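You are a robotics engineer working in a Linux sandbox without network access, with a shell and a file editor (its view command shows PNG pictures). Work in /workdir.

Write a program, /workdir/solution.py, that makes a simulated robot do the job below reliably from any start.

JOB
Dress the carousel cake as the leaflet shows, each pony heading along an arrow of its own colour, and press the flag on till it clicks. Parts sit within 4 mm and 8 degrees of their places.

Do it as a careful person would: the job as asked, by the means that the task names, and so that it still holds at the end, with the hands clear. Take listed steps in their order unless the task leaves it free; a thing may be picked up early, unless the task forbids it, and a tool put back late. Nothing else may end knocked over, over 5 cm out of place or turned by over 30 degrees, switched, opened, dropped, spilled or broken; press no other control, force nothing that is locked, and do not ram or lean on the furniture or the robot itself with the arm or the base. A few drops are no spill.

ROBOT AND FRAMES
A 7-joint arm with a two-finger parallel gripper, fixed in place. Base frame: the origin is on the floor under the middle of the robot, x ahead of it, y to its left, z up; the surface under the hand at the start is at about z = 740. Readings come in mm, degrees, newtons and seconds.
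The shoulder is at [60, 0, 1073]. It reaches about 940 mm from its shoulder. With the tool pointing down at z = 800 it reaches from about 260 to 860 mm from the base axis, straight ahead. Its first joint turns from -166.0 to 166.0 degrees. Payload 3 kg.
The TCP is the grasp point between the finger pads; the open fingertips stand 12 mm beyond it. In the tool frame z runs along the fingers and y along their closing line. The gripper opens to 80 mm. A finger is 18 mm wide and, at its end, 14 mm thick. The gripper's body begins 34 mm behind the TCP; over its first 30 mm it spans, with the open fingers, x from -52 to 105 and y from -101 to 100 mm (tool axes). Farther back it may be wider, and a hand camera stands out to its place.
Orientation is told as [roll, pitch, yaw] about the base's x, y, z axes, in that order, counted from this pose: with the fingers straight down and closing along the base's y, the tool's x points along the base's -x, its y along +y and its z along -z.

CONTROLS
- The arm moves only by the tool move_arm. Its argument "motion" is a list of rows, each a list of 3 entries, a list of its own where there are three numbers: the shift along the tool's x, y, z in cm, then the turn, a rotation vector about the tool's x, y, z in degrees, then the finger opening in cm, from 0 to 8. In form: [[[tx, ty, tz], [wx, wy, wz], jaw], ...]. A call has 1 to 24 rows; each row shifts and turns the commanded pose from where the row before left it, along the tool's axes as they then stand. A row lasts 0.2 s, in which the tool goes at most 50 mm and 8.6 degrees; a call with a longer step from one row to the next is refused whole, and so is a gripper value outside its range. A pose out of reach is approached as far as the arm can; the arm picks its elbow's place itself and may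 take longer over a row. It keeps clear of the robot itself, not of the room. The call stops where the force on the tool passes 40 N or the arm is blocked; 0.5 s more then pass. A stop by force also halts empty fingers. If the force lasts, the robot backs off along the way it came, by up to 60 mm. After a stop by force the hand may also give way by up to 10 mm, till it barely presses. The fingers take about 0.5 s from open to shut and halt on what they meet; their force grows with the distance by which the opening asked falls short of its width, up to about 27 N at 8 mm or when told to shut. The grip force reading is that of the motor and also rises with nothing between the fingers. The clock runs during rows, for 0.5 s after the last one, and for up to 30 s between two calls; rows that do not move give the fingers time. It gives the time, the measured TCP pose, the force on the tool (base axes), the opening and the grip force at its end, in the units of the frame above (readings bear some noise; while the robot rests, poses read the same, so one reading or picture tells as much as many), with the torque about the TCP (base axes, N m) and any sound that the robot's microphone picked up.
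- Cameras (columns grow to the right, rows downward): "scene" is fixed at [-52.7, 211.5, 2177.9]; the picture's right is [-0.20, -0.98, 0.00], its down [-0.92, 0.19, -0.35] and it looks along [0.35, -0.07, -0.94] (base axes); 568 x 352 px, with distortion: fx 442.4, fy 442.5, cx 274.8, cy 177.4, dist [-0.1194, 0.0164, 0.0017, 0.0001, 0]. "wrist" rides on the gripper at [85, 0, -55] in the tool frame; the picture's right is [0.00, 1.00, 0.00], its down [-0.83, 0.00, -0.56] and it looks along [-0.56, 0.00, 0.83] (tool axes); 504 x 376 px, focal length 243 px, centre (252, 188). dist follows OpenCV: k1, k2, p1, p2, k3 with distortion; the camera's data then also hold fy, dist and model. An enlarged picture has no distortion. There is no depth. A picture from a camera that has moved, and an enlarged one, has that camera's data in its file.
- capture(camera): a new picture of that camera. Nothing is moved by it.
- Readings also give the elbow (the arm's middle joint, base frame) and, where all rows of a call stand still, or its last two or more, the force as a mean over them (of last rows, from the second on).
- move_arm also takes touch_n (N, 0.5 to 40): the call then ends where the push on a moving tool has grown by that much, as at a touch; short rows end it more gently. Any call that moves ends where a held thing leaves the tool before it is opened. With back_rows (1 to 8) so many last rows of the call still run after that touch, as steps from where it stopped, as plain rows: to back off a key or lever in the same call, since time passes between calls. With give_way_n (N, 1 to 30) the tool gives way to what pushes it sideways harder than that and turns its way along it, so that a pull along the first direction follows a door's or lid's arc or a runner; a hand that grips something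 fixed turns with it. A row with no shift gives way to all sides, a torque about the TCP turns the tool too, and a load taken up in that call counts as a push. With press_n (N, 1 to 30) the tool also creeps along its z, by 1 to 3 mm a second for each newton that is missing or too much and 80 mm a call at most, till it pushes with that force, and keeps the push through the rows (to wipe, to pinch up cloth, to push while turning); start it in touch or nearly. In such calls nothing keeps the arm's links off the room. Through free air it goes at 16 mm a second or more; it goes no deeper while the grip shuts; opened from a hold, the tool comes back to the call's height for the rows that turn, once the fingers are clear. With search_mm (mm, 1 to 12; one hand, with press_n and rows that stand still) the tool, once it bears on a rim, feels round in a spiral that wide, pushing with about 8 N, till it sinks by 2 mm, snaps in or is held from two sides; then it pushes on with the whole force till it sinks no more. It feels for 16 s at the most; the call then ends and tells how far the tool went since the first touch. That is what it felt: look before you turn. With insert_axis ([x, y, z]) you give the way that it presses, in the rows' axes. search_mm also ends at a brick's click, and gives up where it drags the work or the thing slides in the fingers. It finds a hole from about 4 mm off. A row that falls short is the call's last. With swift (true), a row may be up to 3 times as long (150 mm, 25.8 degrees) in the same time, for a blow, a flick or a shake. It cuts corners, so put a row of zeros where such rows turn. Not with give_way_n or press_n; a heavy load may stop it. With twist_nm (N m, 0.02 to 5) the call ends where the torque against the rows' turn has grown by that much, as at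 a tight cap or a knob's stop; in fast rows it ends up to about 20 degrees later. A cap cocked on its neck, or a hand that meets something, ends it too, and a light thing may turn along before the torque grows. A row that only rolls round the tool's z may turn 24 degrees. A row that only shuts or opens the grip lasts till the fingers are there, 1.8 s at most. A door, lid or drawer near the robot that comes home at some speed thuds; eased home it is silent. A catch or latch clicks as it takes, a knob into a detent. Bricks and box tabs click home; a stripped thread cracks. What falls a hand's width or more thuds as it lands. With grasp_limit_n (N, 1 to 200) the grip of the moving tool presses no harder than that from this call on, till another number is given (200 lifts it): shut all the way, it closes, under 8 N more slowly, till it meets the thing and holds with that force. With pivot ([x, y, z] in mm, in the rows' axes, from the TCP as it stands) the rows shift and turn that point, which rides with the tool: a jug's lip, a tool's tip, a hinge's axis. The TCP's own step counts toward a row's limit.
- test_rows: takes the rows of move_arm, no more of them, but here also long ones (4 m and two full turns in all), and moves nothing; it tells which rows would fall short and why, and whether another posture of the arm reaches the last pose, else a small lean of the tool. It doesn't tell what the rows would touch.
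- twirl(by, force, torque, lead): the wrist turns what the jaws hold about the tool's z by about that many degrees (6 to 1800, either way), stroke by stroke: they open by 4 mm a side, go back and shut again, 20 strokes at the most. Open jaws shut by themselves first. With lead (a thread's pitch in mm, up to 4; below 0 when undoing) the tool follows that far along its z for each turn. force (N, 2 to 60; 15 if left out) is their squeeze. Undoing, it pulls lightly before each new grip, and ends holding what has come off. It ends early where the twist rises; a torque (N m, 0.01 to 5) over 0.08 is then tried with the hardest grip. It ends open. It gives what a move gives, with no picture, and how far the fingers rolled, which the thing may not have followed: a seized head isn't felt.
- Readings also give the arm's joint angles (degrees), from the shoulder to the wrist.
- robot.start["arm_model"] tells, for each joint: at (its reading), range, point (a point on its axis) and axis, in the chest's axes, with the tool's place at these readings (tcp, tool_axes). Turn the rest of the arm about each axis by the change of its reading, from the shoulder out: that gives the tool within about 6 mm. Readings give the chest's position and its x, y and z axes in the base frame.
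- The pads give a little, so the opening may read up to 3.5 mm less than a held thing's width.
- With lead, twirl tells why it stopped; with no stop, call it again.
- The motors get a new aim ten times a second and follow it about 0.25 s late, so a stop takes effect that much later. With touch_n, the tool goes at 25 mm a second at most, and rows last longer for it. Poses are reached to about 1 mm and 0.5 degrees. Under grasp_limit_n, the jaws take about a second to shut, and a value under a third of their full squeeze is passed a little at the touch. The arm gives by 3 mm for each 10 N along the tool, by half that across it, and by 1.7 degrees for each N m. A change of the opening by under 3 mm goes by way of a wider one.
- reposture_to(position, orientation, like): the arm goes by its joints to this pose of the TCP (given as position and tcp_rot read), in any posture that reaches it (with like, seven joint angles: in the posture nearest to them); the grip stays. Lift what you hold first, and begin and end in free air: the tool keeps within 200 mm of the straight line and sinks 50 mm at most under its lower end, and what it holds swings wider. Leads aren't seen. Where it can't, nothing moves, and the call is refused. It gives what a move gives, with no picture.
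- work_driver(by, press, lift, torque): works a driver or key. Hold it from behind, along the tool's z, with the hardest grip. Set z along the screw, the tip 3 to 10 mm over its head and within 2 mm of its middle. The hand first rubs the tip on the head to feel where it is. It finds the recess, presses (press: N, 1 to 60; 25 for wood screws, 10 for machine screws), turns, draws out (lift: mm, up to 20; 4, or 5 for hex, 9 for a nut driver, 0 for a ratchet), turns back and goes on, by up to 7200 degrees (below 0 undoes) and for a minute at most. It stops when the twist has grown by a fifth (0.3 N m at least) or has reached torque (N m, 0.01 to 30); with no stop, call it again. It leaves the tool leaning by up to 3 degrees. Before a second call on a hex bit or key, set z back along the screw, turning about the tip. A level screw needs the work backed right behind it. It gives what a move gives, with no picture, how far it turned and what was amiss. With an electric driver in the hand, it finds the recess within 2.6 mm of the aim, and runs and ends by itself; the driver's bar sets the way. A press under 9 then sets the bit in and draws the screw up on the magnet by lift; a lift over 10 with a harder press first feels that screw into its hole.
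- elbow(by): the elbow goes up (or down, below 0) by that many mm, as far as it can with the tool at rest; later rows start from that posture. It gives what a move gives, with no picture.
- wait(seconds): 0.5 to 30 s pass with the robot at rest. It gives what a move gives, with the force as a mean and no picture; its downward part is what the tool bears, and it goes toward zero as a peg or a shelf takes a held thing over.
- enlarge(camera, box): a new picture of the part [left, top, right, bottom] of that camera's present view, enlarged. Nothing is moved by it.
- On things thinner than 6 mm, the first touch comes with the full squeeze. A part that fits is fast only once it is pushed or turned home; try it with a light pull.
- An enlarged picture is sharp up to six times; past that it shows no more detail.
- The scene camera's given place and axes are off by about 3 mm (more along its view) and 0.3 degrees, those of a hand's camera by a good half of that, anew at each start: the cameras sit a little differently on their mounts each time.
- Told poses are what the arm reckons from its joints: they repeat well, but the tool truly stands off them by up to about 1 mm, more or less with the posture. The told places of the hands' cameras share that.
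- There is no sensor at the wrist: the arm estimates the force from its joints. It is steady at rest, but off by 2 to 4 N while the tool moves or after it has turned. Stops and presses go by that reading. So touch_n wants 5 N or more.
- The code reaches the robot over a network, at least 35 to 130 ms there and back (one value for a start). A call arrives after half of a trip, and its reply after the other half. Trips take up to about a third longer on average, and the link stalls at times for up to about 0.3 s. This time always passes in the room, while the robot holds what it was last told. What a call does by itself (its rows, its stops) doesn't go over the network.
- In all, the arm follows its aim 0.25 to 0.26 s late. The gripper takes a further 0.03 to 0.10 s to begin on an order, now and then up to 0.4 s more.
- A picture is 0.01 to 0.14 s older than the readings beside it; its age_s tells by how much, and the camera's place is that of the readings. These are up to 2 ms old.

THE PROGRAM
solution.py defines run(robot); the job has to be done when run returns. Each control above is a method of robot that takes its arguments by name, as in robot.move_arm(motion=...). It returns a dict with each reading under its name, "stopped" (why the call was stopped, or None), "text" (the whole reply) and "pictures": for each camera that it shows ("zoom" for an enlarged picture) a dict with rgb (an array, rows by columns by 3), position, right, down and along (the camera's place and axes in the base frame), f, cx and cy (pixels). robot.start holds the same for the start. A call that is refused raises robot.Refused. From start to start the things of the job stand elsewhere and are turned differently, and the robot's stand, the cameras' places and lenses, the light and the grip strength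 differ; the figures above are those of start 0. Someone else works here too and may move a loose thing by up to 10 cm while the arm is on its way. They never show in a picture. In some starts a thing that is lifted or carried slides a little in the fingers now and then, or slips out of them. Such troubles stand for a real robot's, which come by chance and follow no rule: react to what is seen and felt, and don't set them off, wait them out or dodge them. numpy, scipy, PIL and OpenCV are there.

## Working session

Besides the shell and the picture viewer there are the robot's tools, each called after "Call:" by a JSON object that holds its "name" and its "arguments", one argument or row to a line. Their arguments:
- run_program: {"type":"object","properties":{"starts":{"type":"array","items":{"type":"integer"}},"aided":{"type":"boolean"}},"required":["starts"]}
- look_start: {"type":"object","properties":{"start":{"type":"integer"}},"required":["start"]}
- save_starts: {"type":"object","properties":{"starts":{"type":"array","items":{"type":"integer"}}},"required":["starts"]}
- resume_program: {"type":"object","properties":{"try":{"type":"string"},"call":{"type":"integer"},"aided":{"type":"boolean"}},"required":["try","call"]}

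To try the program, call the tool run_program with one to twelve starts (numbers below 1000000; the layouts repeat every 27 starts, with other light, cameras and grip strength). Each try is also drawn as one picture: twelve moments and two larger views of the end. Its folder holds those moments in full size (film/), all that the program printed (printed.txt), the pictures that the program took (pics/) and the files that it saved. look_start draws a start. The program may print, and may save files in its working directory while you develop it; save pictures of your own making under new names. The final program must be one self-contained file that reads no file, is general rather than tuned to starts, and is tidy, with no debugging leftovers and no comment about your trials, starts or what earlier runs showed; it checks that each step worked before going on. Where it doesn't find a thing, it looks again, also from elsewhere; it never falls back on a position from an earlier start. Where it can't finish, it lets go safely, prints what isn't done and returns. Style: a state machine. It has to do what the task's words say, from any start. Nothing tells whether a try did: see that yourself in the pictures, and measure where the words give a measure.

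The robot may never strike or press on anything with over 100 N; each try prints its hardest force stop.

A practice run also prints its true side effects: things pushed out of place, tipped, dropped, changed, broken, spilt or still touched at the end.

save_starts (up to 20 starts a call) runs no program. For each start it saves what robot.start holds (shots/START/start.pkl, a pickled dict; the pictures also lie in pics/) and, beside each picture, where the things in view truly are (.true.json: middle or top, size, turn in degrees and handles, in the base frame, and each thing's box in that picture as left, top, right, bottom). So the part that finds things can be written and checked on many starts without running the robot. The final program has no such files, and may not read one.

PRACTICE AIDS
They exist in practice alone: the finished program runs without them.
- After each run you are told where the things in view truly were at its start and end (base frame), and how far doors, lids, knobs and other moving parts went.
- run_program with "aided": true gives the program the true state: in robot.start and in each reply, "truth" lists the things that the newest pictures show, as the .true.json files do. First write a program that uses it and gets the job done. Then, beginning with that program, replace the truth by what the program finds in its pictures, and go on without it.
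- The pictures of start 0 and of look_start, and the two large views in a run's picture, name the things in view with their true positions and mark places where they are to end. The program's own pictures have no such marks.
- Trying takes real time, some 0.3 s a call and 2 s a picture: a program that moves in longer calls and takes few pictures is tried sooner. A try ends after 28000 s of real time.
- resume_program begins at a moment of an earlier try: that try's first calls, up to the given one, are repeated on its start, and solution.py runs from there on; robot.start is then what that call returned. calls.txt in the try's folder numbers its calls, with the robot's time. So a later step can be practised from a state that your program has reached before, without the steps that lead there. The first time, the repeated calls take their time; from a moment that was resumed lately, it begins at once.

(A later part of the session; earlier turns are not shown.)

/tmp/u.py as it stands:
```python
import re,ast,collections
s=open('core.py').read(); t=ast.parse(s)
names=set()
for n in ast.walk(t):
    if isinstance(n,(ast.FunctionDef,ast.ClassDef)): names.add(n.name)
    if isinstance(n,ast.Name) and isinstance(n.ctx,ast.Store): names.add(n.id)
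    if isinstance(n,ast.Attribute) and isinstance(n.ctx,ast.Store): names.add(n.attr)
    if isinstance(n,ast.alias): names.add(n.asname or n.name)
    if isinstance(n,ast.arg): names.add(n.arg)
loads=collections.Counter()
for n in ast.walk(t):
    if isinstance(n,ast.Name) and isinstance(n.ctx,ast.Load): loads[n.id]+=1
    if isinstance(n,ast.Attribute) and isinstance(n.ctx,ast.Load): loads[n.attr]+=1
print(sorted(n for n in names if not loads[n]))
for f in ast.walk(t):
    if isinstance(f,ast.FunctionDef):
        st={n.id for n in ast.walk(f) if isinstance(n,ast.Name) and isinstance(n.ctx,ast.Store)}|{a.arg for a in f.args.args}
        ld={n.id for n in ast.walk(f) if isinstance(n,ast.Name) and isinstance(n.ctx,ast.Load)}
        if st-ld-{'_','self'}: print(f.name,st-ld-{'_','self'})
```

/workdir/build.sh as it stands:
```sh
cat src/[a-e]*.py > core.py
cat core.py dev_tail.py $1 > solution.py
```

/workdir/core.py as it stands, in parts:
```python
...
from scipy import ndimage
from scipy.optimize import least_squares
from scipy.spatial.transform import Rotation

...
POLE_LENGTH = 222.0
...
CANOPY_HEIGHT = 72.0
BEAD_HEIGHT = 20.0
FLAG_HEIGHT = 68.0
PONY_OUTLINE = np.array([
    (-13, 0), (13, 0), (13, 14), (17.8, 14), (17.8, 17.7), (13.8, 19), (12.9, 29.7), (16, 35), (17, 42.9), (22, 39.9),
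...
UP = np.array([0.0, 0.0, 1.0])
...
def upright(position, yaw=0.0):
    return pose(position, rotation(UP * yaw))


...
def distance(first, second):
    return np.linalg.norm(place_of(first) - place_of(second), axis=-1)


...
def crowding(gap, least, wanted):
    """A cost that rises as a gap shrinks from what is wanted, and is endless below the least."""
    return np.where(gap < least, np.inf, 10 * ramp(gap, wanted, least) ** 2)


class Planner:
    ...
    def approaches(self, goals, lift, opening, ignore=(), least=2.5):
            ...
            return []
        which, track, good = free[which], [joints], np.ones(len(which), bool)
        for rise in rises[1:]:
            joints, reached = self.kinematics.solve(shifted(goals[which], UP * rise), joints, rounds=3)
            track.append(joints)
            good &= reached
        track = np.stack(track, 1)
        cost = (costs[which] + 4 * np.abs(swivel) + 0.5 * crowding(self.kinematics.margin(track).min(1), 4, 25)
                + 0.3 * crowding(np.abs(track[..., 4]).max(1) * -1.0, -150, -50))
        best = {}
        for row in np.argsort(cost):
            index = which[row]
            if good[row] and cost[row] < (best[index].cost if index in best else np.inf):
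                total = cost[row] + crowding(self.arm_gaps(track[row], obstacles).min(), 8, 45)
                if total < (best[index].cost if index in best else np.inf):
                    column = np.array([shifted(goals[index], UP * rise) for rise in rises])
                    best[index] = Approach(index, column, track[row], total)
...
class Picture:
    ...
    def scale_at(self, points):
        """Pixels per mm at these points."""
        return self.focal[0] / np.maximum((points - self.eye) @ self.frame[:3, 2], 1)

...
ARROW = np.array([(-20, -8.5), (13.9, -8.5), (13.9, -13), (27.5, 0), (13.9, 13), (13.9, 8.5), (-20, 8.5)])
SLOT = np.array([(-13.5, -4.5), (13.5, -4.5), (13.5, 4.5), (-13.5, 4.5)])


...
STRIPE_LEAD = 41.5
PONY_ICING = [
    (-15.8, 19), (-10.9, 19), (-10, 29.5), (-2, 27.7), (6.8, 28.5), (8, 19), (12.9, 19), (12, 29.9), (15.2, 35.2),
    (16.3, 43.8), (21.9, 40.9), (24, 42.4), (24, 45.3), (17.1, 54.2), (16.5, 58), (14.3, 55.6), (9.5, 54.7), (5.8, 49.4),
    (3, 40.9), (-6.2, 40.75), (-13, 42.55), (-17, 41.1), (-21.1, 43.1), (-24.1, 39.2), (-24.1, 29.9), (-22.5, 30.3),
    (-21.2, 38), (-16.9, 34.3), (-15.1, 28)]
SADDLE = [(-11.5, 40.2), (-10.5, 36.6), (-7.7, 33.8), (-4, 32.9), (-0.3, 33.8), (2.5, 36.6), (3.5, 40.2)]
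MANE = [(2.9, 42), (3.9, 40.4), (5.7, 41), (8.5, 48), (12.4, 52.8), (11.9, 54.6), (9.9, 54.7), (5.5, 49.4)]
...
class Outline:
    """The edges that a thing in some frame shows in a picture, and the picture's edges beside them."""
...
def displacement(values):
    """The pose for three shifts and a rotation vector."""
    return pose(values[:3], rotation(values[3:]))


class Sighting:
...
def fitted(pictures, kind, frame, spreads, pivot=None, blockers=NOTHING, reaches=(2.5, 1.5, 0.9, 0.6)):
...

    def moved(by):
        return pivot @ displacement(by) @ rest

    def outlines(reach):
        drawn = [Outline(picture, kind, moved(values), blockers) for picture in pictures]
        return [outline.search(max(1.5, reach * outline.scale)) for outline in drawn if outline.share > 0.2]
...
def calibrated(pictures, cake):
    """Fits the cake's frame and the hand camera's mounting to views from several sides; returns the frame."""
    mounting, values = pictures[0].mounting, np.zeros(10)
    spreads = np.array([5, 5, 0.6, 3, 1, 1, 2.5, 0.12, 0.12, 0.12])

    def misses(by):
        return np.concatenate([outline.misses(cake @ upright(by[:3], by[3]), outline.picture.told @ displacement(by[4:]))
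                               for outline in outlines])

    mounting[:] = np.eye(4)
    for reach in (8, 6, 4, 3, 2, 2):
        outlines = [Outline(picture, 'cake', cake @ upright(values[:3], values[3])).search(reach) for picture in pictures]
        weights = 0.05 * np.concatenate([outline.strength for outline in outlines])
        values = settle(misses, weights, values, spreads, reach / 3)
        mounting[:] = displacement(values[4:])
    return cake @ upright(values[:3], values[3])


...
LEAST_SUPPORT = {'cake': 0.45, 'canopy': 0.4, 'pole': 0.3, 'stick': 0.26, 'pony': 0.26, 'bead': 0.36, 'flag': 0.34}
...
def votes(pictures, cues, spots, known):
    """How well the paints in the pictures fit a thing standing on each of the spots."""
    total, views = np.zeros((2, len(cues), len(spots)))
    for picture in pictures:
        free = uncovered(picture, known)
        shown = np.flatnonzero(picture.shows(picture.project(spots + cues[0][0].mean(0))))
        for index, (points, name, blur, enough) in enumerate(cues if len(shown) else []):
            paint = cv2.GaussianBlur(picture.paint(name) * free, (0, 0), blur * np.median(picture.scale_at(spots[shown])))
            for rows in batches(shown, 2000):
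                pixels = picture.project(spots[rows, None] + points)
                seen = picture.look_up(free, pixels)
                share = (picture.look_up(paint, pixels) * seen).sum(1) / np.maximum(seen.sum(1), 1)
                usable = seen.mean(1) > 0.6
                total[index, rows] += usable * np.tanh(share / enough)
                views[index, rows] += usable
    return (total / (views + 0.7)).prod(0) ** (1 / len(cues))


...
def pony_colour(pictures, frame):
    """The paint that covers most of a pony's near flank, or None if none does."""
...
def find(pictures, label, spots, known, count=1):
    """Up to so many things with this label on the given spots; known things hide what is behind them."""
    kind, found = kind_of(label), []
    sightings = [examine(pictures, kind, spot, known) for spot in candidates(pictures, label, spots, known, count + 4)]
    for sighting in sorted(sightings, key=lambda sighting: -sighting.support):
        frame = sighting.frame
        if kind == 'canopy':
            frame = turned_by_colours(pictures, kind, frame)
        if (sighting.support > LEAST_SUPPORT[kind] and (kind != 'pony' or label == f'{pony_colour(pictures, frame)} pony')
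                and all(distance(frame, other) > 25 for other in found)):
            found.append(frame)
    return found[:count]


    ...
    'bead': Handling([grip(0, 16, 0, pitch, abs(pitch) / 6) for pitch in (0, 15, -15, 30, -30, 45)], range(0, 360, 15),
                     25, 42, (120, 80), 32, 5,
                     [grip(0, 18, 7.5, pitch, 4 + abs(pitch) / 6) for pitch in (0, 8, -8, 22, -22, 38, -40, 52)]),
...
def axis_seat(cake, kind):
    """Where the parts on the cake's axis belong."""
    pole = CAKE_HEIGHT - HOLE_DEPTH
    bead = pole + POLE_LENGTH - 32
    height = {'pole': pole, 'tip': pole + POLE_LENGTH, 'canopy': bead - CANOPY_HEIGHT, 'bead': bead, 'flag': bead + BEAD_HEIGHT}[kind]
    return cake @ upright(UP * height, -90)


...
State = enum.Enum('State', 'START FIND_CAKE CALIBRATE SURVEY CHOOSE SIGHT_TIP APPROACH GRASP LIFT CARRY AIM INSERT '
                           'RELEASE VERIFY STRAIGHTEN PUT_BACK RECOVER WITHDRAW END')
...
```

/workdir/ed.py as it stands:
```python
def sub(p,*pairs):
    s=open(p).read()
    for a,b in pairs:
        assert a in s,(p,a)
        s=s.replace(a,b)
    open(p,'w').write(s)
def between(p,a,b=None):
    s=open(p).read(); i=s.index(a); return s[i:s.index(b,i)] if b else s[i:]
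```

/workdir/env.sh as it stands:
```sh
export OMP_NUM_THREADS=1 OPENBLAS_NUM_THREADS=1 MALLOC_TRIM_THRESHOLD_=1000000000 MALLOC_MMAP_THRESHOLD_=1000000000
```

```bash
cd /workdir; . ./env.sh; cat > /tmp/e.py <<'E'
from ed import *
sub('src/a_geometry.py',('from scipy.optimize import least_squares\n',''))
sub('src/d2_models.py',("SLOT = np.array([(-13.5, -4.5), (13.5, -4.5), (13.5, 4.5), (-13.5, 4.5)])\n",""),
(between('src/d2_models.py','PONY_ICING = [','SADDLE ='),'''PONY_ICING = [
    (-15.8, 19), (-10.9, 19), (-10, 29.5), (-2, 27.7), (6.8, 28.5), (8, 19), (12.9, 19), (12, 29.9), (15.2, 35.2),
    (16.3, 43.8), (21.9, 40.9), (24, 42.4), (24, 45.3), (17.1, 54.2), (16.5, 58), (14.3, 55.6), (9.5, 54.7),
    (5.8, 49.4), (3, 40.9), (-6.2, 40.75), (-13, 42.55), (-17, 41.1), (-21.1, 43.1), (-24.1, 39.2), (-24.1, 29.9),
    (-22.5, 30.3), (-21.2, 38), (-16.9, 34.3), (-15.1, 28)]
'''))
sub('src/d4_measuring.py',
('''        return np.concatenate([outline.misses(cake @ upright(by[:3], by[3]), outline.picture.told @ displacement(by[4:]))
                               for outline in outlines])
''','''        return np.concatenate([outline.misses(moved(by), outline.picture.told @ displacement(by[4:]))
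                               for outline in outlines])
'''),
('''    def misses(by):
''','''    def moved(by):
        return cake @ upright(by[:3], by[3])

    def misses(by):
'''),
("Outline(picture, 'cake', cake @ upright(values[:3], values[3]))","Outline(picture, 'cake', moved(values))"),
("    return cake @ upright(values[:3], values[3])","    return moved(values)"))
sub('src/d5_finding.py',
('''            paint = cv2.GaussianBlur(picture.paint(name) * free, (0, 0), blur * np.median(picture.scale_at(spots[shown])))
''','''            scale = np.median(picture.scale_at(spots[shown]))
            paint = cv2.GaussianBlur(picture.paint(name) * free, (0, 0), blur * scale)
'''),
('''        if (sighting.support > LEAST_SUPPORT[kind] and (kind != 'pony' or label == f'{pony_colour(pictures, frame)} pony')
                and all(distance(frame, other) > 25 for other in found)):
''','''        if (sighting.support > LEAST_SUPPORT[kind] and all(distance(frame, other) > 25 for other in found)
                and (kind != 'pony' or label == f'{pony_colour(pictures, frame)} pony')):
'''))
sub('src/e1_transfers.py',
('''    height = {'pole': pole, 'tip': pole + POLE_LENGTH, 'canopy': bead - CANOPY_HEIGHT, 'bead': bead, 'flag': bead + BEAD_HEIGHT}[kind]
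    return cake @ upright(UP * height, -90)
''','''    heights = {'pole': pole, 'tip': pole + POLE_LENGTH, 'canopy': bead - CANOPY_HEIGHT, 'bead': bead,
               'flag': bead + BEAD_HEIGHT}
    return cake @ upright(UP * heights[kind], -90)
'''),
("    bead = pole + POLE_LENGTH - 32\n","    bead = pole + POLE_LENGTH - BEAD_DEPTH\n"),
("25, 42, (120, 80), 32, 5,","25, 42, (120, 80), BEAD_DEPTH, 5,"))
sub('src/a_geometry.py',("BEAD_HEIGHT = 20.0\n","BEAD_HEIGHT = 20.0\nBEAD_DEPTH = 32.0\n"))
sub('src/b_planning.py',("crowding(np.abs(track[..., 4]).max(1) * -1.0, -150, -50)","crowding(-np.abs(track[..., 4]).max(1), -150, -50)"))
E
python /tmp/e.py; sh build.sh; awk 'length>120{print FILENAME": "FNR": "length}' core.py; python /tmp/u.py; cp core.py solution.py; python -c "import solution"; grep -n "#" solution.py | grep -v "# ---" | cut -c1-150; wc solution.py
```

```text
['_', '__init__', 'calibrate', 'carry', 'choose', 'find_cake', 'grasp', 'insert', 'put_back', 'recover', 'sight_tip', 'straighten', 'survey', 'verify', 'withdraw']
edges {'eye'}
16:# Sizes of the kit
44:# Geometry
151:# Solid shapes, as rows of balls (x, y, z, radius) in each thing's own frame
201:# The arm's kinematics and its room to move
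214:# Parts of the hand in the tool's frame: middle, half sizes, and widening in x per mm towards the wrist.
527:# Moving the arm
661:# Pictures
663:# Each paint as conditions on a pixel's tints: (mix of the tints, value that does not fit, value that fits fully).
819:# What the things look like: the edges that each shows to an eye, in the thing's own frame
982:# Laying a thing's edges onto the edges in pictures
1127:# Measuring a thing whose place is roughly known
1129:# How far each kind may be turned about its own axis unnoticed, and the step in which to search for that.
1132:# How far each kind may shift sideways between the pads, the tilts round which to search for it, and its spin.
1219:# Finding things anywhere on the table
1228:# Paints that give a standing thing away however it is turned: (points, paint, blur in mm, share that is enough).
1240:# The turn after which a kind looks the same again, and how far from a cue's peak it may stand.
1382:# How each part is taken and set down
1584:# What is known of the kit, and what to move next
1587:# Large things are looked for first, as they hide the others.
1696:# The job, as a state machine
1701:# Look-outs for the cake as (bearing, distance from the base), and rounds of views of the table as (x, y, yaw, pitch)
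1702:# in the board's frame.
1747:    # Looking round
1854:    # Taking a part
1953:    # Setting it down
2077:    # Getting out of trouble
  2109  11814 102555 solution.py
```

Call:
{"name": "run_program", "arguments": {
  "starts": [140,141,142,143,144,145,146,147,148,149,150,151]
}}

```text
start 140: the program ran to its end; ended at 824 s after 458 calls; force stops 0; side effects: none; picture: runs/028_start140/film.png
truly, at the start (base frame, mm): iced cake middle [515.0, 225.0, 791.0], turned -90.0 degrees; pink pony biscuit middle [430.0, 610.0, 782.0], turned -90.0 degrees; blue pony biscuit middle [510.0, 523.0, 782.0], turned -90.0 degrees; yellow pony biscuit middle [590.0, 610.0, 782.0], turned 90.0 degrees; pink pony biscuit middle [590.0, 523.0, 782.0], turned 90.0 degrees; blue pony biscuit middle [510.0, 610.0, 782.0], turned -90.0 degrees; yellow pony biscuit middle [430.0, 523.0, 782.0], turned -90.0 degrees; candy stick middle [430.0, 450.0, 819.0], turned -90.0 degrees; candy stick middle [510.0, 450.0, 819.0], turned -90.0 degrees; candy stick middle [590.0, 450.0, 819.0], turned -90.0 degrees; candy stick middle [430.0, 395.0, 819.0], turned -90.0 degrees; candy stick middle [510.0, 395.0, 819.0], turned -90.0 degrees; candy stick middle [590.0, 395.0, 819.0], turned -90.0 degrees; centre pole middle [602.0, 43.0, 863.0], turned -90.0 degrees; striped canopy middle [488.0, -165.0, 788.0], turned 170.0 degrees; wooden bead middle [383.0, 12.0, 762.0], turned 152.0 degrees
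truly, at the end (base frame, mm): iced cake middle [515.0, 225.0, 791.0], turned -90.0 degrees; pink pony biscuit middle [479.0, 286.0, 846.0], turned -150.0 degrees; blue pony biscuit middle [445.0, 225.0, 846.0], turned -90.0 degrees; pink pony biscuit middle [550.0, 165.0, 846.0], turned 30.0 degrees; blue pony biscuit middle [585.0, 226.0, 846.0], turned 90.0 degrees; yellow pony biscuit middle [479.0, 164.0, 846.0], turned -30.0 degrees; candy stick middle [455.0, 261.0, 871.0], turned -61.0 degrees; candy stick middle [515.0, 155.0, 871.0], turned -92.0 degrees; candy stick middle [455.0, 189.0, 871.0], turned -63.0 degrees; centre pole middle [515.0, 225.0, 915.0], turned -90.0 degrees; striped canopy middle [515.0, 225.0, 958.0], turned -150.0 degrees; wooden bead middle [516.0, 225.0, 1004.0], turned 126.0 degrees; pennant flag middle [515.0, 210.0, 1049.0], turned -90.0 degrees
The carousel is dressed and the flag has clicked.

start 141: the program ran to its end; ended at 907 s after 522 calls; force stops 4, the hardest at 40 N; side effects: none; picture: runs/028_start141/film.png
truly, at the start (base frame, mm): iced cake middle [465.0, 225.0, 791.0], turned -90.0 degrees; pink pony biscuit middle [380.0, 610.0, 782.0], turned -90.0 degrees; blue pony biscuit middle [460.0, 523.0, 782.0], turned -90.0 degrees; yellow pony biscuit middle [540.0, 610.0, 782.0], turned 90.0 degrees; pink pony biscuit middle [540.0, 523.0, 782.0], turned 90.0 degrees; blue pony biscuit middle [460.0, 610.0, 782.0], turned -90.0 degrees; yellow pony biscuit middle [380.0, 523.0, 782.0], turned -90.0 degrees; candy stick middle [380.0, 450.0, 819.0], turned -90.0 degrees; candy stick middle [460.0, 450.0, 819.0], turned -90.0 degrees; candy stick middle [540.0, 450.0,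 819.0], turned -90.0 degrees; candy stick middle [380.0, 395.0, 819.0], turned -90.0 degrees; candy stick middle [460.0, 395.0, 819.0], turned -90.0 degrees; candy stick middle [540.0, 395.0, 819.0], turned -90.0 degrees; centre pole middle [552.0, 43.0, 863.0], turned -90.0 degrees; striped canopy middle [475.0, -151.0, 788.0], turned -5.0 degrees; wooden bead middle [367.0, 84.0, 762.0], turned 177.0 degrees
truly, at the end (base frame, mm): iced cake middle [465.0, 225.0, 791.0], turned -90.0 degrees; pink pony biscuit middle [500.0, 165.0, 846.0], turned 30.0 degrees; blue pony biscuit middle [395.0, 226.0, 846.0], turned -90.0 degrees; pink pony biscuit middle [430.0, 286.0, 846.0], turned -150.0 degrees; yellow pony biscuit middle [430.0, 165.0, 846.0], turned -30.0 degrees; candy stick middle [405.0, 190.0, 871.0], turned -93.0 degrees; candy stick middle [404.0, 260.0, 871.0], turned -92.0 degrees; candy stick middle [466.0, 155.0, 871.0], turned -123.0 degrees; centre pole middle [465.0, 225.0, 915.0], turned -60.0 degrees; striped canopy middle [465.0, 226.0, 958.0], turned 90.0 degrees; wooden bead middle [466.0, 225.0, 1004.0], turned -82.0 degrees; pennant flag middle [465.0, 210.0, 1049.0], turned -90.0 degrees
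GRASP, bead: the fingers met something
AIM, bead: the part has tipped too far in the fingers
The bead stopped 3 mm short of its seat.
The bead stopped 3 mm short of its seat.
GRASP, bead: the fingers met something
The carousel is dressed and the flag has clicked.

start 142: the program ran to its end; ended at 725 s after 423 calls; force stops 0; side effects: none; picture: runs/028_start142/film.png
truly, at the start (base frame, mm): iced cake middle [465.0, 175.0, 791.0], turned -90.0 degrees; pink pony biscuit middle [380.0, 560.0, 782.0], turned -90.0 degrees; blue pony biscuit middle [460.0, 473.0, 782.0], turned -90.0 degrees; yellow pony biscuit middle [540.0, 560.0, 782.0], turned 90.0 degrees; pink pony biscuit middle [540.0, 473.0, 782.0], turned 90.0 degrees; blue pony biscuit middle [460.0, 560.0, 782.0], turned -90.0 degrees; yellow pony biscuit middle [380.0, 473.0, 782.0], turned -90.0 degrees; candy stick middle [380.0, 400.0, 819.0], turned -90.0 degrees; candy stick middle [460.0, 400.0, 819.0], turned -90.0 degrees; candy stick middle [540.0, 400.0, 819.0], turned -90.0 degrees; candy stick middle [380.0, 345.0, 819.0], turned -90.0 degrees; candy stick middle [460.0, 345.0, 819.0], turned -90.0 degrees; candy stick middle [540.0, 345.0, 819.0], turned -90.0 degrees; centre pole middle [552.0, -7.0, 863.0], turned -90.0 degrees; striped canopy middle [482.0, -203.0, 788.0], turned 75.0 degrees; wooden bead middle [330.0, -65.0, 762.0], turned -87.0 degrees
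truly, at the end (base frame, mm): iced cake middle [465.0, 175.0, 791.0], turned -90.0 degrees; pink pony biscuit middle [430.0, 236.0, 846.0], turned -150.0 degrees; blue pony biscuit middle [394.0, 175.0, 846.0], turned -90.0 degrees; pink pony biscuit middle [500.0, 114.0, 846.0], turned 30.0 degrees; yellow pony biscuit middle [430.0, 114.0, 846.0], turned -30.0 degrees; candy stick middle [405.0, 211.0, 871.0], turned -92.0 degrees; candy stick middle [404.0, 140.0, 871.0], turned -92.0 degrees; candy stick middle [465.0, 105.0, 871.0], turned -122.0 degrees; striped canopy middle [466.0, 175.0, 958.0], turned 90.0 degrees; wooden bead middle [466.0, 176.0, 1004.0], turned -97.0 degrees; pennant flag middle [465.0, 160.0, 1049.0], turned -90.0 degrees
The carousel is dressed and the flag has clicked.

start 143: the program ran to its end; ended at 778 s after 451 calls; force stops 0; side effects: none; picture: runs/028_start143/film.png
truly, at the start (base frame, mm): iced cake middle [505.0, 217.0, 791.0], turned -90.0 degrees; pink pony biscuit middle [419.0, 602.0, 782.0], turned -90.0 degrees; blue pony biscuit middle [499.0, 515.0, 782.0], turned -90.0 degrees; yellow pony biscuit middle [579.0, 602.0, 782.0], turned 90.0 degrees; pink pony biscuit middle [579.0, 515.0, 782.0], turned 90.0 degrees; blue pony biscuit middle [499.0, 602.0, 782.0], turned -90.0 degrees; yellow pony biscuit middle [419.0, 515.0, 782.0], turned -90.0 degrees; candy stick middle [419.0, 442.0, 819.0], turned -90.0 degrees; candy stick middle [499.0, 442.0, 819.0], turned -90.0 degrees; candy stick middle [579.0, 442.0, 819.0], turned -90.0 degrees; candy stick middle [419.0, 387.0, 819.0], turned -90.0 degrees; candy stick middle [499.0, 387.0, 819.0], turned -90.0 degrees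; candy stick middle [579.0, 387.0, 819.0], turned -90.0 degrees; centre pole middle [592.0, 35.0, 863.0], turned -90.0 degrees; striped canopy middle [453.0, -148.0, 788.0], turned -76.0 degrees; wooden bead middle [362.0, 9.0, 762.0], turned -18.0 degrees
truly, at the end (base frame, mm): iced cake middle [505.0, 217.0, 791.0], turned -90.0 degrees; pink pony biscuit middle [469.0, 278.0, 846.0], turned -150.0 degrees; blue pony biscuit middle [435.0, 217.0, 846.0], turned -90.0 degrees; yellow pony biscuit middle [469.0, 157.0, 846.0], turned -30.0 degrees; candy stick middle [444.0, 252.0, 871.0], turned -125.0 degrees; candy stick middle [445.0, 182.0, 871.0], turned -96.0 degrees; striped canopy middle [505.0, 216.0, 958.0], turned -30.0 degrees; wooden bead middle [505.0, 217.0, 1004.0], turned -52.0 degrees; pennant flag middle [505.0, 202.0, 1049.0], turned -90.0 degrees
The carousel is dressed and the flag has clicked.

start 144: the program ran to its end; ended at 688 s after 415 calls; force stops 0; side effects: none; picture: runs/028_start144/film.png
truly, at the start (base frame, mm): iced cake middle [311.0, 417.0, 791.0], turned -45.0 degrees; pink pony biscuit middle [-21.0, 629.0, 782.0], turned -45.0 degrees; blue pony biscuit middle [97.0, 624.0, 782.0], turned -45.0 degrees; yellow pony biscuit middle [92.0, 742.0, 782.0], turned 135.0 degrees; pink pony biscuit middle [153.0, 681.0, 782.0], turned 135.0 degrees; blue pony biscuit middle [35.0, 686.0, 782.0], turned -45.0 degrees; yellow pony biscuit middle [40.0, 568.0, 782.0], turned -45.0 degrees; candy stick middle [92.0, 516.0, 819.0], turned -45.0 degrees; candy stick middle [149.0, 573.0, 819.0], turned -45.0 degrees; candy stick middle [205.0, 629.0, 819.0], turned -45.0 degrees; candy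 stick middle [131.0, 477.0, 819.0], turned -45.0 degrees; candy stick middle [187.0, 534.0, 819.0], turned -45.0 degrees; candy stick middle [244.0, 590.0, 819.0], turned -45.0 degrees; centre pole middle [501.0, 350.0, 863.0], turned -45.0 degrees; striped canopy middle [562.0, 228.0, 788.0], turned -134.0 degrees; wooden bead middle [442.0, 175.0, 762.0], turned -122.0 degrees
truly, at the end (base frame, mm): iced cake middle [311.0, 417.0, 791.0], turned -45.0 degrees; pink pony biscuit middle [243.0, 435.0, 846.0], turned -105.0 degrees; pink pony biscuit middle [378.0, 400.0, 846.0], turned 75.0 degrees; blue pony biscuit middle [261.0, 368.0, 846.0], turned -45.0 degrees; yellow pony biscuit middle [329.0, 349.0, 846.0], turned 15.0 degrees; candy stick middle [243.0, 399.0, 871.0], turned -17.0 degrees; candy stick middle [360.0, 368.0, 871.0], turned -106.0 degrees; candy stick middle [293.0, 350.0, 871.0], turned -47.0 degrees; striped canopy middle [311.0, 418.0, 958.0], turned -105.0 degrees; wooden bead middle [311.0, 418.0, 1004.0], turned -126.0 degrees; pennant flag middle [322.0, 407.0, 1049.0], turned -45.0 degrees
The carousel is dressed and the flag has clicked.

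start 145: the program ran to its end; ended at 718 s after 440 calls; force stops 0; side effects: none; picture: runs/028_start145/film.png
truly, at the start (base frame, mm): iced cake middle [347.0, 452.0, 791.0], turned -45.0 degrees; pink pony biscuit middle [14.0, 665.0, 782.0], turned -45.0 degrees; blue pony biscuit middle [132.0, 660.0, 782.0], turned -45.0 degrees; yellow pony biscuit middle [127.0, 778.0, 782.0], turned 135.0 degrees; pink pony biscuit middle [189.0, 716.0, 782.0], turned 135.0 degrees; blue pony biscuit middle [71.0, 721.0, 782.0], turned -45.0 degrees; yellow pony biscuit middle [76.0, 603.0, 782.0], turned -45.0 degrees; candy stick middle [127.0, 552.0, 819.0], turned -45.0 degrees; candy stick middle [184.0, 608.0, 819.0], turned -45.0 degrees; candy stick middle [241.0, 665.0, 819.0], turned -45.0 degrees; candy stick middle [166.0, 513.0, 819.0], turned -45.0 degrees; candy stick middle [223.0, 569.0, 819.0], turned -45.0 degrees; candy stick middle [279.0, 626.0, 819.0], turned -45.0 degrees; centre pole middle [537.0, 385.0, 863.0], turned -45.0 degrees; striped canopy middle [590.0, 167.0, 788.0], turned 54.0 degrees; wooden bead middle [425.0, 619.0, 750.0], turned -102.0 degrees
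truly, at the end (base frame, mm): iced cake middle [347.0, 452.0, 791.0], turned -45.0 degrees; pink pony biscuit middle [279.0, 471.0, 846.0], turned -105.0 degrees; blue pony biscuit middle [297.0, 403.0, 846.0], turned -45.0 degrees; yellow pony biscuit middle [365.0, 385.0, 846.0], turned 15.0 degrees; candy stick middle [328.0, 385.0, 871.0], turned -48.0 degrees; candy stick middle [279.0, 435.0, 871.0], turned -48.0 degrees; striped canopy middle [347.0, 452.0, 958.0], turned 75.0 degrees; wooden bead middle [347.0, 452.0, 1004.0], turned -115.0 degrees; pennant flag middle [358.0, 441.0, 1049.0], turned -46.0 degrees
LIFT, stick: the part has slid too far to be carried
The carousel is dressed and the flag has clicked.

start 146: the program ran to its end; ended at 734 s after 429 calls; force stops 0; side effects: none; picture: runs/028_start146/film.png
truly, at the start (base frame, mm): iced cake middle [565.0, 25.0, 791.0], turned -90.0 degrees; pink pony biscuit middle [480.0, 410.0, 782.0], turned -90.0 degrees; blue pony biscuit middle [560.0, 323.0, 782.0], turned -90.0 degrees; yellow pony biscuit middle [640.0, 410.0, 782.0], turned 90.0 degrees; pink pony biscuit middle [640.0, 323.0, 782.0], turned 90.0 degrees; blue pony biscuit middle [560.0, 410.0, 782.0], turned -90.0 degrees; yellow pony biscuit middle [480.0, 323.0, 782.0], turned -90.0 degrees; candy stick middle [480.0, 250.0, 819.0], turned -90.0 degrees; candy stick middle [560.0, 250.0, 819.0], turned -90.0 degrees; candy stick middle [640.0, 250.0, 819.0], turned -90.0 degrees; candy stick middle [480.0, 195.0, 819.0], turned -90.0 degrees; candy stick middle [560.0, 195.0, 819.0], turned -90.0 degrees; candy stick middle [640.0, 195.0, 819.0], turned -90.0 degrees; centre pole middle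 [652.0, -157.0, 863.0], turned -90.0 degrees; striped canopy middle [521.0, -289.0, 788.0], turned -94.0 degrees; wooden bead middle [436.0, -122.0, 762.0], turned -39.0 degrees
truly, at the end (base frame, mm): iced cake middle [565.0, 25.0, 791.0], turned -90.0 degrees; pink pony biscuit middle [530.0, 86.0, 846.0], turned -150.0 degrees; pink pony biscuit middle [600.0, -35.0, 846.0], turned 30.0 degrees; blue pony biscuit middle [495.0, 24.0, 846.0], turned -90.0 degrees; yellow pony biscuit middle [529.0, -36.0, 846.0], turned -30.0 degrees; candy stick middle [504.0, -10.0, 871.0], turned -123.0 degrees; candy stick middle [505.0, 60.0, 871.0], turned -93.0 degrees; candy stick middle [564.0, -45.0, 871.0], turned -122.0 degrees; centre pole middle [565.0, 25.0, 915.0], turned -90.0 degrees; striped canopy middle [566.0, 25.0, 958.0], turned -90.0 degrees; wooden bead middle [566.0, 25.0, 1004.0], turned -9.0 degrees; pennant flag middle [566.0, 10.0, 1049.0], turned -87.0 degrees
The carousel is dressed and the flag has clicked.

start 147: the program ran to its end; ended at 824 s after 491 calls; force stops 0; side effects: none; picture: runs/028_start147/film.png
truly, at the start (base frame, mm): iced cake middle [311.0, 488.0, 791.0], turned -45.0 degrees; pink pony biscuit middle [-21.0, 700.0, 782.0], turned -45.0 degrees; blue pony biscuit middle [97.0, 695.0, 782.0], turned -45.0 degrees; pink pony biscuit middle [153.0, 752.0, 782.0], turned 135.0 degrees; blue pony biscuit middle [35.0, 757.0, 782.0], turned -45.0 degrees; yellow pony biscuit middle [40.0, 639.0, 782.0], turned -45.0 degrees; candy stick middle [92.0, 587.0, 819.0], turned -45.0 degrees; candy stick middle [149.0, 643.0, 819.0], turned -45.0 degrees; candy stick middle [205.0,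 700.0, 819.0], turned -45.0 degrees; candy stick middle [131.0, 548.0, 819.0], turned -45.0 degrees; candy stick middle [187.0, 605.0, 819.0], turned -45.0 degrees; candy stick middle [244.0, 661.0, 819.0], turned -45.0 degrees; centre pole middle [501.0, 421.0, 863.0], turned -45.0 degrees; striped canopy middle [566.0, 276.0, 788.0], turned -45.0 degrees; wooden bead middle [428.0, 216.0, 762.0], turned 52.0 degrees; pennant flag middle [382.0, 320.0, 786.0], turned 158.0 degrees
truly, at the end (base frame, mm): iced cake middle [311.0, 488.0, 791.0], turned -45.0 degrees; pink pony biscuit middle [244.0, 506.0, 846.0], turned -105.0 degrees; pink pony biscuit middle [379.0, 470.0, 846.0], turned 75.0 degrees; blue pony biscuit middle [262.0, 438.0, 846.0], turned -45.0 degrees; yellow pony biscuit middle [330.0, 421.0, 846.0], turned 15.0 degrees; candy stick middle [293.0, 421.0, 871.0], turned -77.0 degrees; candy stick middle [243.0, 470.0, 871.0], turned -48.0 degrees; candy stick middle [361.0, 438.0, 871.0], turned -46.0 degrees; striped canopy middle [312.0, 487.0, 958.0], turned 13.0 degrees; wooden bead middle [312.0, 488.0, 1004.0], turned 53.0 degrees; pennant flag middle [322.0, 477.0, 1049.0], turned -45.0 degrees
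LIFT, stick: the part has slid too far to be carried
LIFT, canopy: the part has slid too far to be carried
The carousel is dressed and the flag has clicked.

start 148: the program ran to its end; ended at 777 s after 453 calls; force stops 0; side effects: none; picture: runs/028_start148/film.png
truly, at the start (base frame, mm): iced cake middle [273.0, 376.0, 791.0], turned -45.0 degrees; pink pony biscuit middle [-59.0, 588.0, 782.0], turned -45.0 degrees; blue pony biscuit middle [59.0, 583.0, 782.0], turned -45.0 degrees; yellow pony biscuit middle [53.0, 701.0, 782.0], turned 135.0 degrees; pink pony biscuit middle [115.0, 639.0, 782.0], turned 135.0 degrees; blue pony biscuit middle [-3.0, 644.0, 782.0], turned -45.0 degrees; yellow pony biscuit middle [2.0, 526.0, 782.0], turned -45.0 degrees; candy stick middle [54.0, 475.0, 819.0], turned -45.0 degrees; candy stick middle [110.0, 531.0, 819.0], turned -45.0 degrees; candy stick middle [167.0, 588.0, 819.0], turned -45.0 degrees; candy stick middle [93.0, 436.0, 819.0], turned -45.0 degrees; candy stick middle [149.0, 492.0, 819.0], turned -45.0 degrees; candy stick middle [206.0, 549.0, 819.0], turned -45.0 degrees; centre pole middle [464.0, 309.0, 863.0], turned -45.0 degrees; striped canopy middle [494.0, 77.0, 788.0], turned 160.0 degrees; wooden bead middle [425.0, 239.0, 762.0], turned -98.0 degrees
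truly, at the end (base frame, mm): iced cake middle [273.0, 376.0, 791.0], turned -45.0 degrees; pink pony biscuit middle [205.0, 394.0, 846.0], turned -105.0 degrees; blue pony biscuit middle [224.0, 327.0, 846.0], turned -45.0 degrees; pink pony biscuit middle [341.0, 358.0, 846.0], turned 75.0 degrees; yellow pony biscuit middle [291.0, 308.0, 846.0], turned 15.0 degrees; candy stick middle [205.0, 358.0, 871.0], turned -80.0 degrees; candy stick middle [255.0, 308.0, 871.0], turned -79.0 degrees; candy stick middle [322.0, 327.0, 871.0], turned -79.0 degrees; centre pole middle [273.0, 376.0, 915.0], turned -30.0 degrees; striped canopy middle [274.0, 376.0, 958.0], turned -105.0 degrees; wooden bead middle [273.0, 376.0, 1004.0], turned -115.0 degrees; pennant flag middle [284.0, 365.0, 1049.0], turned -45.0 degrees
The carousel is dressed and the flag has clicked.

start 149: the program ran to its end; ended at 750 s after 448 calls; force stops 0; side effects: none; picture: runs/028_start149/film.png
truly, at the start (base frame, mm): iced cake middle [565.0, 75.0, 791.0], turned -90.0 degrees; pink pony biscuit middle [480.0, 460.0, 782.0], turned -90.0 degrees; blue pony biscuit middle [560.0, 373.0, 782.0], turned -90.0 degrees; yellow pony biscuit middle [640.0, 460.0, 782.0], turned 90.0 degrees; pink pony biscuit middle [640.0, 373.0, 782.0], turned 90.0 degrees; blue pony biscuit middle [560.0, 460.0, 782.0], turned -90.0 degrees; yellow pony biscuit middle [480.0, 373.0, 782.0], turned -90.0 degrees; candy stick middle [480.0, 300.0, 819.0], turned -90.0 degrees; candy stick middle [560.0, 300.0, 819.0], turned -90.0 degrees; candy stick middle [640.0, 300.0, 819.0], turned -90.0 degrees; candy stick middle [480.0, 245.0, 819.0], turned -90.0 degrees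; candy stick middle [560.0, 245.0, 819.0], turned -90.0 degrees; candy stick middle [640.0, 245.0, 819.0], turned -90.0 degrees; centre pole middle [652.0, -107.0, 863.0], turned -90.0 degrees; striped canopy middle [528.0, -329.0, 788.0], turned -120.0 degrees; wooden bead middle [573.0, -81.0, 762.0], turned -109.0 degrees
truly, at the end (base frame, mm): iced cake middle [565.0, 75.0, 791.0], turned -90.0 degrees; pink pony biscuit middle [530.0, 135.0, 846.0], turned -150.0 degrees; blue pony biscuit middle [495.0, 75.0, 846.0], turned -90.0 degrees; pink pony biscuit middle [600.0, 14.0, 846.0], turned 30.0 degrees; yellow pony biscuit middle [531.0, 15.0, 846.0], turned -30.0 degrees; candy stick middle [565.0, 5.0, 871.0], turned -93.0 degrees; candy stick middle [504.0, 110.0, 871.0], turned -94.0 degrees; candy stick middle [505.0, 40.0, 871.0], turned -121.0 degrees; centre pole middle [565.0, 75.0, 915.0], turned -60.0 degrees; striped canopy middle [565.0, 74.0, 958.0], turned -90.0 degrees; wooden bead middle [566.0, 75.0, 1004.0], turned -99.0 degrees; pennant flag middle [565.0, 60.0, 1049.0], turned -90.0 degrees
The carousel is dressed and the flag has clicked.

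start 150: the program ran to its end; ended at 784 s after 467 calls; force stops 0; side effects: none; picture: runs/028_start150/film.png
truly, at the start (base frame, mm): iced cake middle [276.0, 452.0, 791.0], turned -45.0 degrees; pink pony biscuit middle [-56.0, 665.0, 782.0], turned -45.0 degrees; blue pony biscuit middle [62.0, 660.0, 782.0], turned -45.0 degrees; yellow pony biscuit middle [57.0, 778.0, 782.0], turned 135.0 degrees; pink pony biscuit middle [118.0, 716.0, 782.0], turned 135.0 degrees; blue pony biscuit middle [0.0, 721.0, 782.0], turned -45.0 degrees; yellow pony biscuit middle [5.0, 603.0, 782.0], turned -45.0 degrees; candy stick middle [57.0, 552.0, 819.0], turned -45.0 degrees; candy stick middle [113.0, 608.0, 819.0], turned -45.0 degrees; candy stick middle [170.0, 665.0, 819.0], turned -45.0 degrees; candy stick middle [96.0, 513.0, 819.0], turned -45.0 degrees; candy stick middle [152.0, 569.0, 819.0], turned -45.0 degrees; candy stick middle [209.0, 626.0, 819.0], turned -45.0 degrees; centre pole middle [466.0, 385.0, 863.0], turned -45.0 degrees; striped canopy middle [561.0, 199.0, 788.0], turned 138.0 degrees; wooden bead middle [388.0, 356.0, 762.0], turned 170.0 degrees
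truly, at the end (base frame, mm): iced cake middle [276.0, 452.0, 791.0], turned -45.0 degrees; pink pony biscuit middle [208.0, 471.0, 846.0], turned -105.0 degrees; blue pony biscuit middle [226.0, 403.0, 846.0], turned -45.0 degrees; yellow pony biscuit middle [294.0, 385.0, 846.0], turned 15.0 degrees; candy stick middle [208.0, 434.0, 871.0], turned -17.0 degrees; candy stick middle [258.0, 385.0, 871.0], turned -79.0 degrees; striped canopy middle [276.0, 453.0, 958.0], turned -161.0 degrees; wooden bead middle [277.0, 453.0, 1004.0], turned -166.0 degrees; pennant flag middle [287.0, 442.0, 1049.0], turned -45.0 degrees
The bead stopped 30 mm short of its seat.
The bead stopped 3 mm short of its seat.
The carousel is dressed and the flag has clicked.

start 151: the program ran to its end; ended at 736 s after 425 calls; force stops 0; side effects: none; picture: runs/028_start151/film.png
truly, at the start (base frame, mm): iced cake middle [318.0, 337.0, 791.0], turned -45.0 degrees; pink pony biscuit middle [-16.0, 548.0, 782.0], turned -45.0 degrees; blue pony biscuit middle [103.0, 544.0, 782.0], turned -45.0 degrees; yellow pony biscuit middle [97.0, 662.0, 782.0], turned 135.0 degrees; pink pony biscuit middle [159.0, 600.0, 782.0], turned 135.0 degrees; blue pony biscuit middle [41.0, 605.0, 782.0], turned -45.0 degrees; yellow pony biscuit middle [46.0, 487.0, 782.0], turned -45.0 degrees; candy stick middle [98.0, 435.0, 819.0], turned -45.0 degrees; candy stick middle [154.0, 492.0, 819.0], turned -45.0 degrees; candy stick middle [211.0, 549.0, 819.0], turned -45.0 degrees; candy stick middle [137.0, 397.0, 819.0], turned -45.0 degrees; candy stick middle [193.0, 453.0, 819.0], turned -45.0 degrees; candy stick middle [250.0, 510.0, 819.0], turned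 -45.0 degrees; centre pole middle [508.0, 271.0, 863.0], turned -45.0 degrees; striped canopy middle [590.0, 74.0, 788.0], turned 77.0 degrees; wooden bead middle [371.0, 522.0, 750.0], turned -15.0 degrees
truly, at the end (base frame, mm): iced cake middle [318.0, 337.0, 791.0], turned -45.0 degrees; pink pony biscuit middle [250.0, 355.0, 846.0], turned -105.0 degrees; blue pony biscuit middle [269.0, 288.0, 846.0], turned -45.0 degrees; yellow pony biscuit middle [336.0, 269.0, 846.0], turned 15.0 degrees; pink pony biscuit middle [386.0, 320.0, 846.0], turned 75.0 degrees; blue pony biscuit middle [367.0, 387.0, 846.0], turned 135.0 degrees; candy stick middle [299.0, 270.0, 871.0], turned -107.0 degrees; candy stick middle [367.0, 289.0, 871.0], turned -48.0 degrees; candy stick middle [385.0, 356.0, 871.0], turned -76.0 degrees; candy stick middle [250.0, 319.0, 871.0], turned -46.0 degrees; centre pole middle [318.0, 337.0, 915.0], turned -30.0 degrees; striped canopy middle [319.0, 337.0, 958.0], turned 135.0 degrees; wooden bead middle [318.0, 337.0, 1004.0], turned -22.0 degrees; pennant flag middle [329.0, 326.0, 1049.0], turned -45.0 degrees
The carousel is dressed and the flag has clicked.
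```

```bash
cd /workdir; cp solution.py good_028.py; ls runs/028_start141 runs/028_start141/film; cat runs/028_start141/printed.txt; grep -v "move_arm$\|enlarge$\|capture$\|reposture_to$" runs/028_start141/calls.txt | head
```

```text
runs/028_start141:
calls.txt
film
film.png
pics
printed.txt
solution.py

runs/028_start141/film:
00_0s.png
01_34s.png
02_85s.png
03_124s.png
04_156s.png
05_219s.png
06_274s.png
07_382s.png
08_485s.png
09_666s.png
10_782s.png
11_907s.png
GRASP, bead: the fingers met something
AIM, bead: the part has tipped too far in the fingers
The bead stopped 3 mm short of its seat.
The bead stopped 3 mm short of its seat.
GRASP, bead: the fingers met something
The carousel is dressed and the flag has clicked.
```

View /workdir/runs/028_start141/film.png

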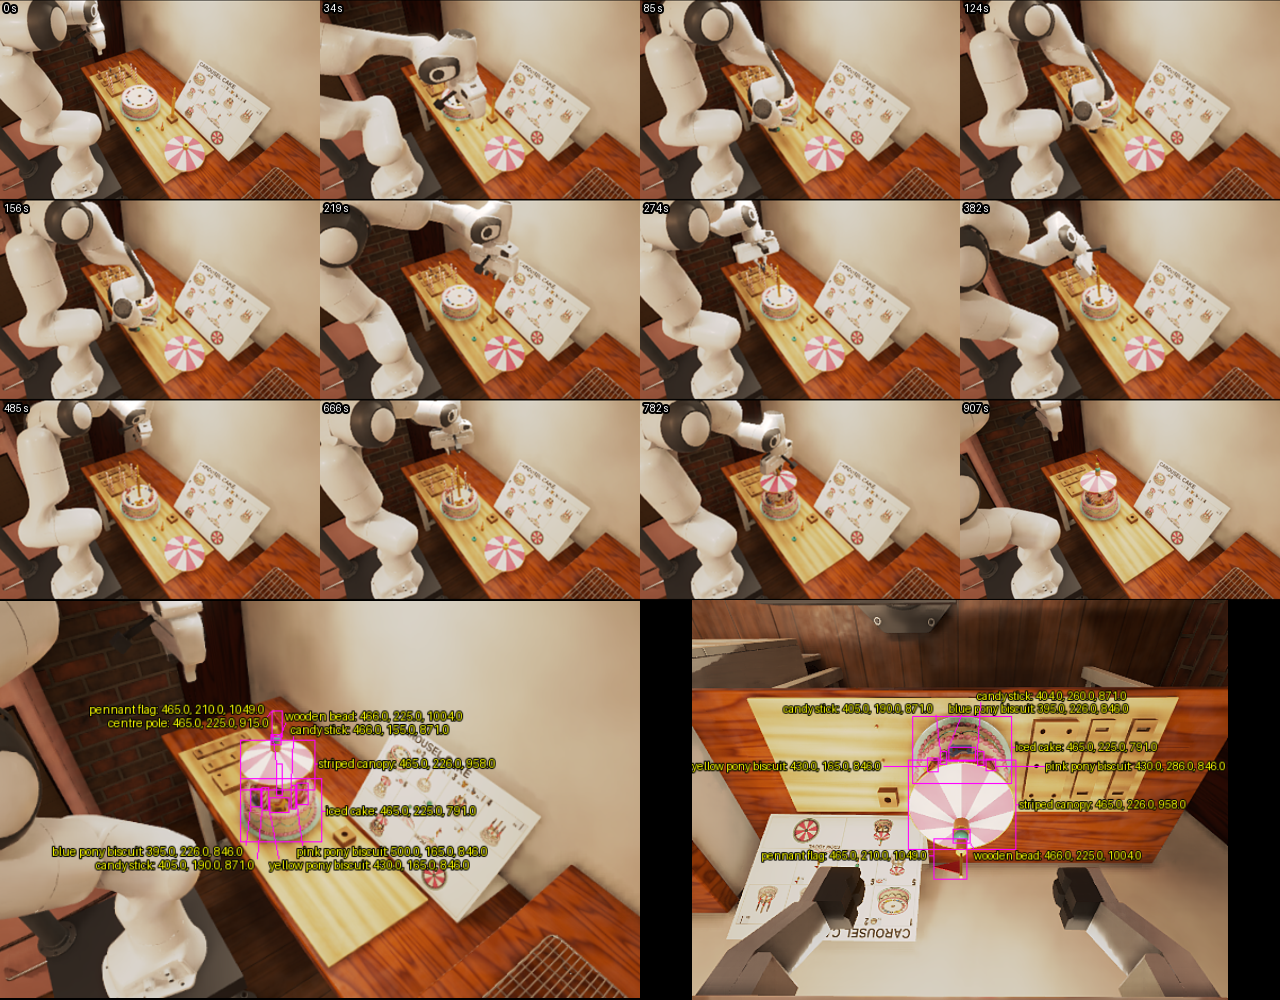

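```bash
cd /workdir; . ./env.sh; cat > hk3.py <<'E'

import re
def HOOK(job, name):
    if '141' in os.getcwd() and name == 'verify' and job.part.kind == 'pole': return State.END
E
sh build.sh hk3.py
```

```text
(no output)
```

Call:
{"name": "run_program", "arguments": {
  "starts": [141,150]
}}

```text
start 141: the program ran to its end; ended at 133 s after 79 calls; force stops 0; side effects: none; picture: runs/029_start141/film.png
truly, at the start (base frame, mm): iced cake middle [465.0, 225.0, 791.0], turned -90.0 degrees; pink pony biscuit middle [380.0, 610.0, 782.0], turned -90.0 degrees; blue pony biscuit middle [460.0, 523.0, 782.0], turned -90.0 degrees; yellow pony biscuit middle [540.0, 610.0, 782.0], turned 90.0 degrees; pink pony biscuit middle [540.0, 523.0, 782.0], turned 90.0 degrees; blue pony biscuit middle [460.0, 610.0, 782.0], turned -90.0 degrees; yellow pony biscuit middle [380.0, 523.0, 782.0], turned -90.0 degrees; candy stick middle [380.0, 450.0, 819.0], turned -90.0 degrees; candy stick middle [460.0, 450.0, 819.0], turned -90.0 degrees; candy stick middle [540.0, 450.0, 819.0], turned -90.0 degrees; candy stick middle [380.0, 395.0, 819.0], turned -90.0 degrees; candy stick middle [460.0, 395.0, 819.0], turned -90.0 degrees; candy stick middle [540.0, 395.0, 819.0], turned -90.0 degrees; centre pole middle [552.0, 43.0, 863.0], turned -90.0 degrees; striped canopy middle [475.0, -151.0, 788.0], turned -5.0 degrees; wooden bead middle [367.0, 84.0, 762.0], turned 177.0 degrees
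truly, at the end (base frame, mm): iced cake middle [465.0, 225.0, 791.0], turned -90.0 degrees; pink pony biscuit middle [380.0, 610.0, 782.0], turned -90.0 degrees; blue pony biscuit middle [460.0, 523.0, 782.0], turned -90.0 degrees; yellow pony biscuit middle [540.0, 610.0, 782.0], turned 90.0 degrees; pink pony biscuit middle [540.0, 523.0, 782.0], turned 90.0 degrees; blue pony biscuit middle [460.0, 610.0, 782.0], turned -90.0 degrees; yellow pony biscuit middle [380.0, 523.0, 782.0], turned -90.0 degrees; candy stick middle [380.0, 450.0, 819.0], turned -90.0 degrees; candy stick middle [460.0, 450.0, 819.0], turned -90.0 degrees; candy stick middle [540.0, 450.0, 819.0], turned -90.0 degrees; candy stick middle [380.0, 395.0, 819.0], turned -90.0 degrees; candy stick middle [460.0, 395.0, 819.0], turned -90.0 degrees; candy stick middle [540.0, 395.0, 819.0], turned -90.0 degrees; centre pole middle [553.0, 43.0, 863.0], turned -90.0 degrees; striped canopy middle [475.0, -151.0, 788.0], turned -5.0 degrees; wooden bead middle [351.0, -60.0, 762.0], turned -110.0 degrees
park bead | LIFT, pole: the part has slid too far to be carried | Not done: canopy, pole, stick, stick, stick, stick, stick, stick, blue pony, blue pony, pi [234s 237MB]

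start 150: the program ran to its end; ended at 798 s after 454 calls; force stops 0; side effects: none; picture: runs/029_start150/film.png
truly, at the start (base frame, mm): iced cake middle [276.0, 452.0, 791.0], turned -45.0 degrees; pink pony biscuit middle [-56.0, 665.0, 782.0], turned -45.0 degrees; blue pony biscuit middle [62.0, 660.0, 782.0], turned -45.0 degrees; yellow pony biscuit middle [57.0, 778.0, 782.0], turned 135.0 degrees; pink pony biscuit middle [118.0, 716.0, 782.0], turned 135.0 degrees; blue pony biscuit middle [0.0, 721.0, 782.0], turned -45.0 degrees; yellow pony biscuit middle [5.0, 603.0, 782.0], turned -45.0 degrees; candy stick middle [57.0, 552.0, 819.0], turned -45.0 degrees; candy stick middle [113.0, 608.0, 819.0], turned -45.0 degrees; candy stick middle [170.0, 665.0, 819.0], turned -45.0 degrees; candy stick middle [96.0, 513.0, 819.0], turned -45.0 degrees; candy stick middle [152.0, 569.0, 819.0], turned -45.0 degrees; candy stick middle [209.0, 626.0, 819.0], turned -45.0 degrees; centre pole middle [466.0, 385.0, 863.0], turned -45.0 degrees; striped canopy middle [561.0, 199.0, 788.0], turned 138.0 degrees; wooden bead middle [388.0, 356.0, 762.0], turned 170.0 degrees
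truly, at the end (base frame, mm): iced cake middle [276.0, 452.0, 791.0], turned -45.0 degrees; pink pony biscuit middle [209.0, 471.0, 846.0], turned -105.0 degrees; blue pony biscuit middle [226.0, 402.0, 846.0], turned -45.0 degrees; yellow pony biscuit middle [294.0, 385.0, 846.0], turned 15.0 degrees; candy stick middle [208.0, 434.0, 871.0], turned -47.0 degrees; candy stick middle [258.0, 385.0, 871.0], turned -78.0 degrees; striped canopy middle [277.0, 453.0, 958.0], turned -165.0 degrees; wooden bead middle [277.0, 453.0, 1004.0], turned -161.0 degrees; pennant flag middle [287.0, 442.0, 1049.0], turned -45.0 degrees
park pink pony 11 | The carousel is dressed and the flag has clicked. [983s 279MB]
```

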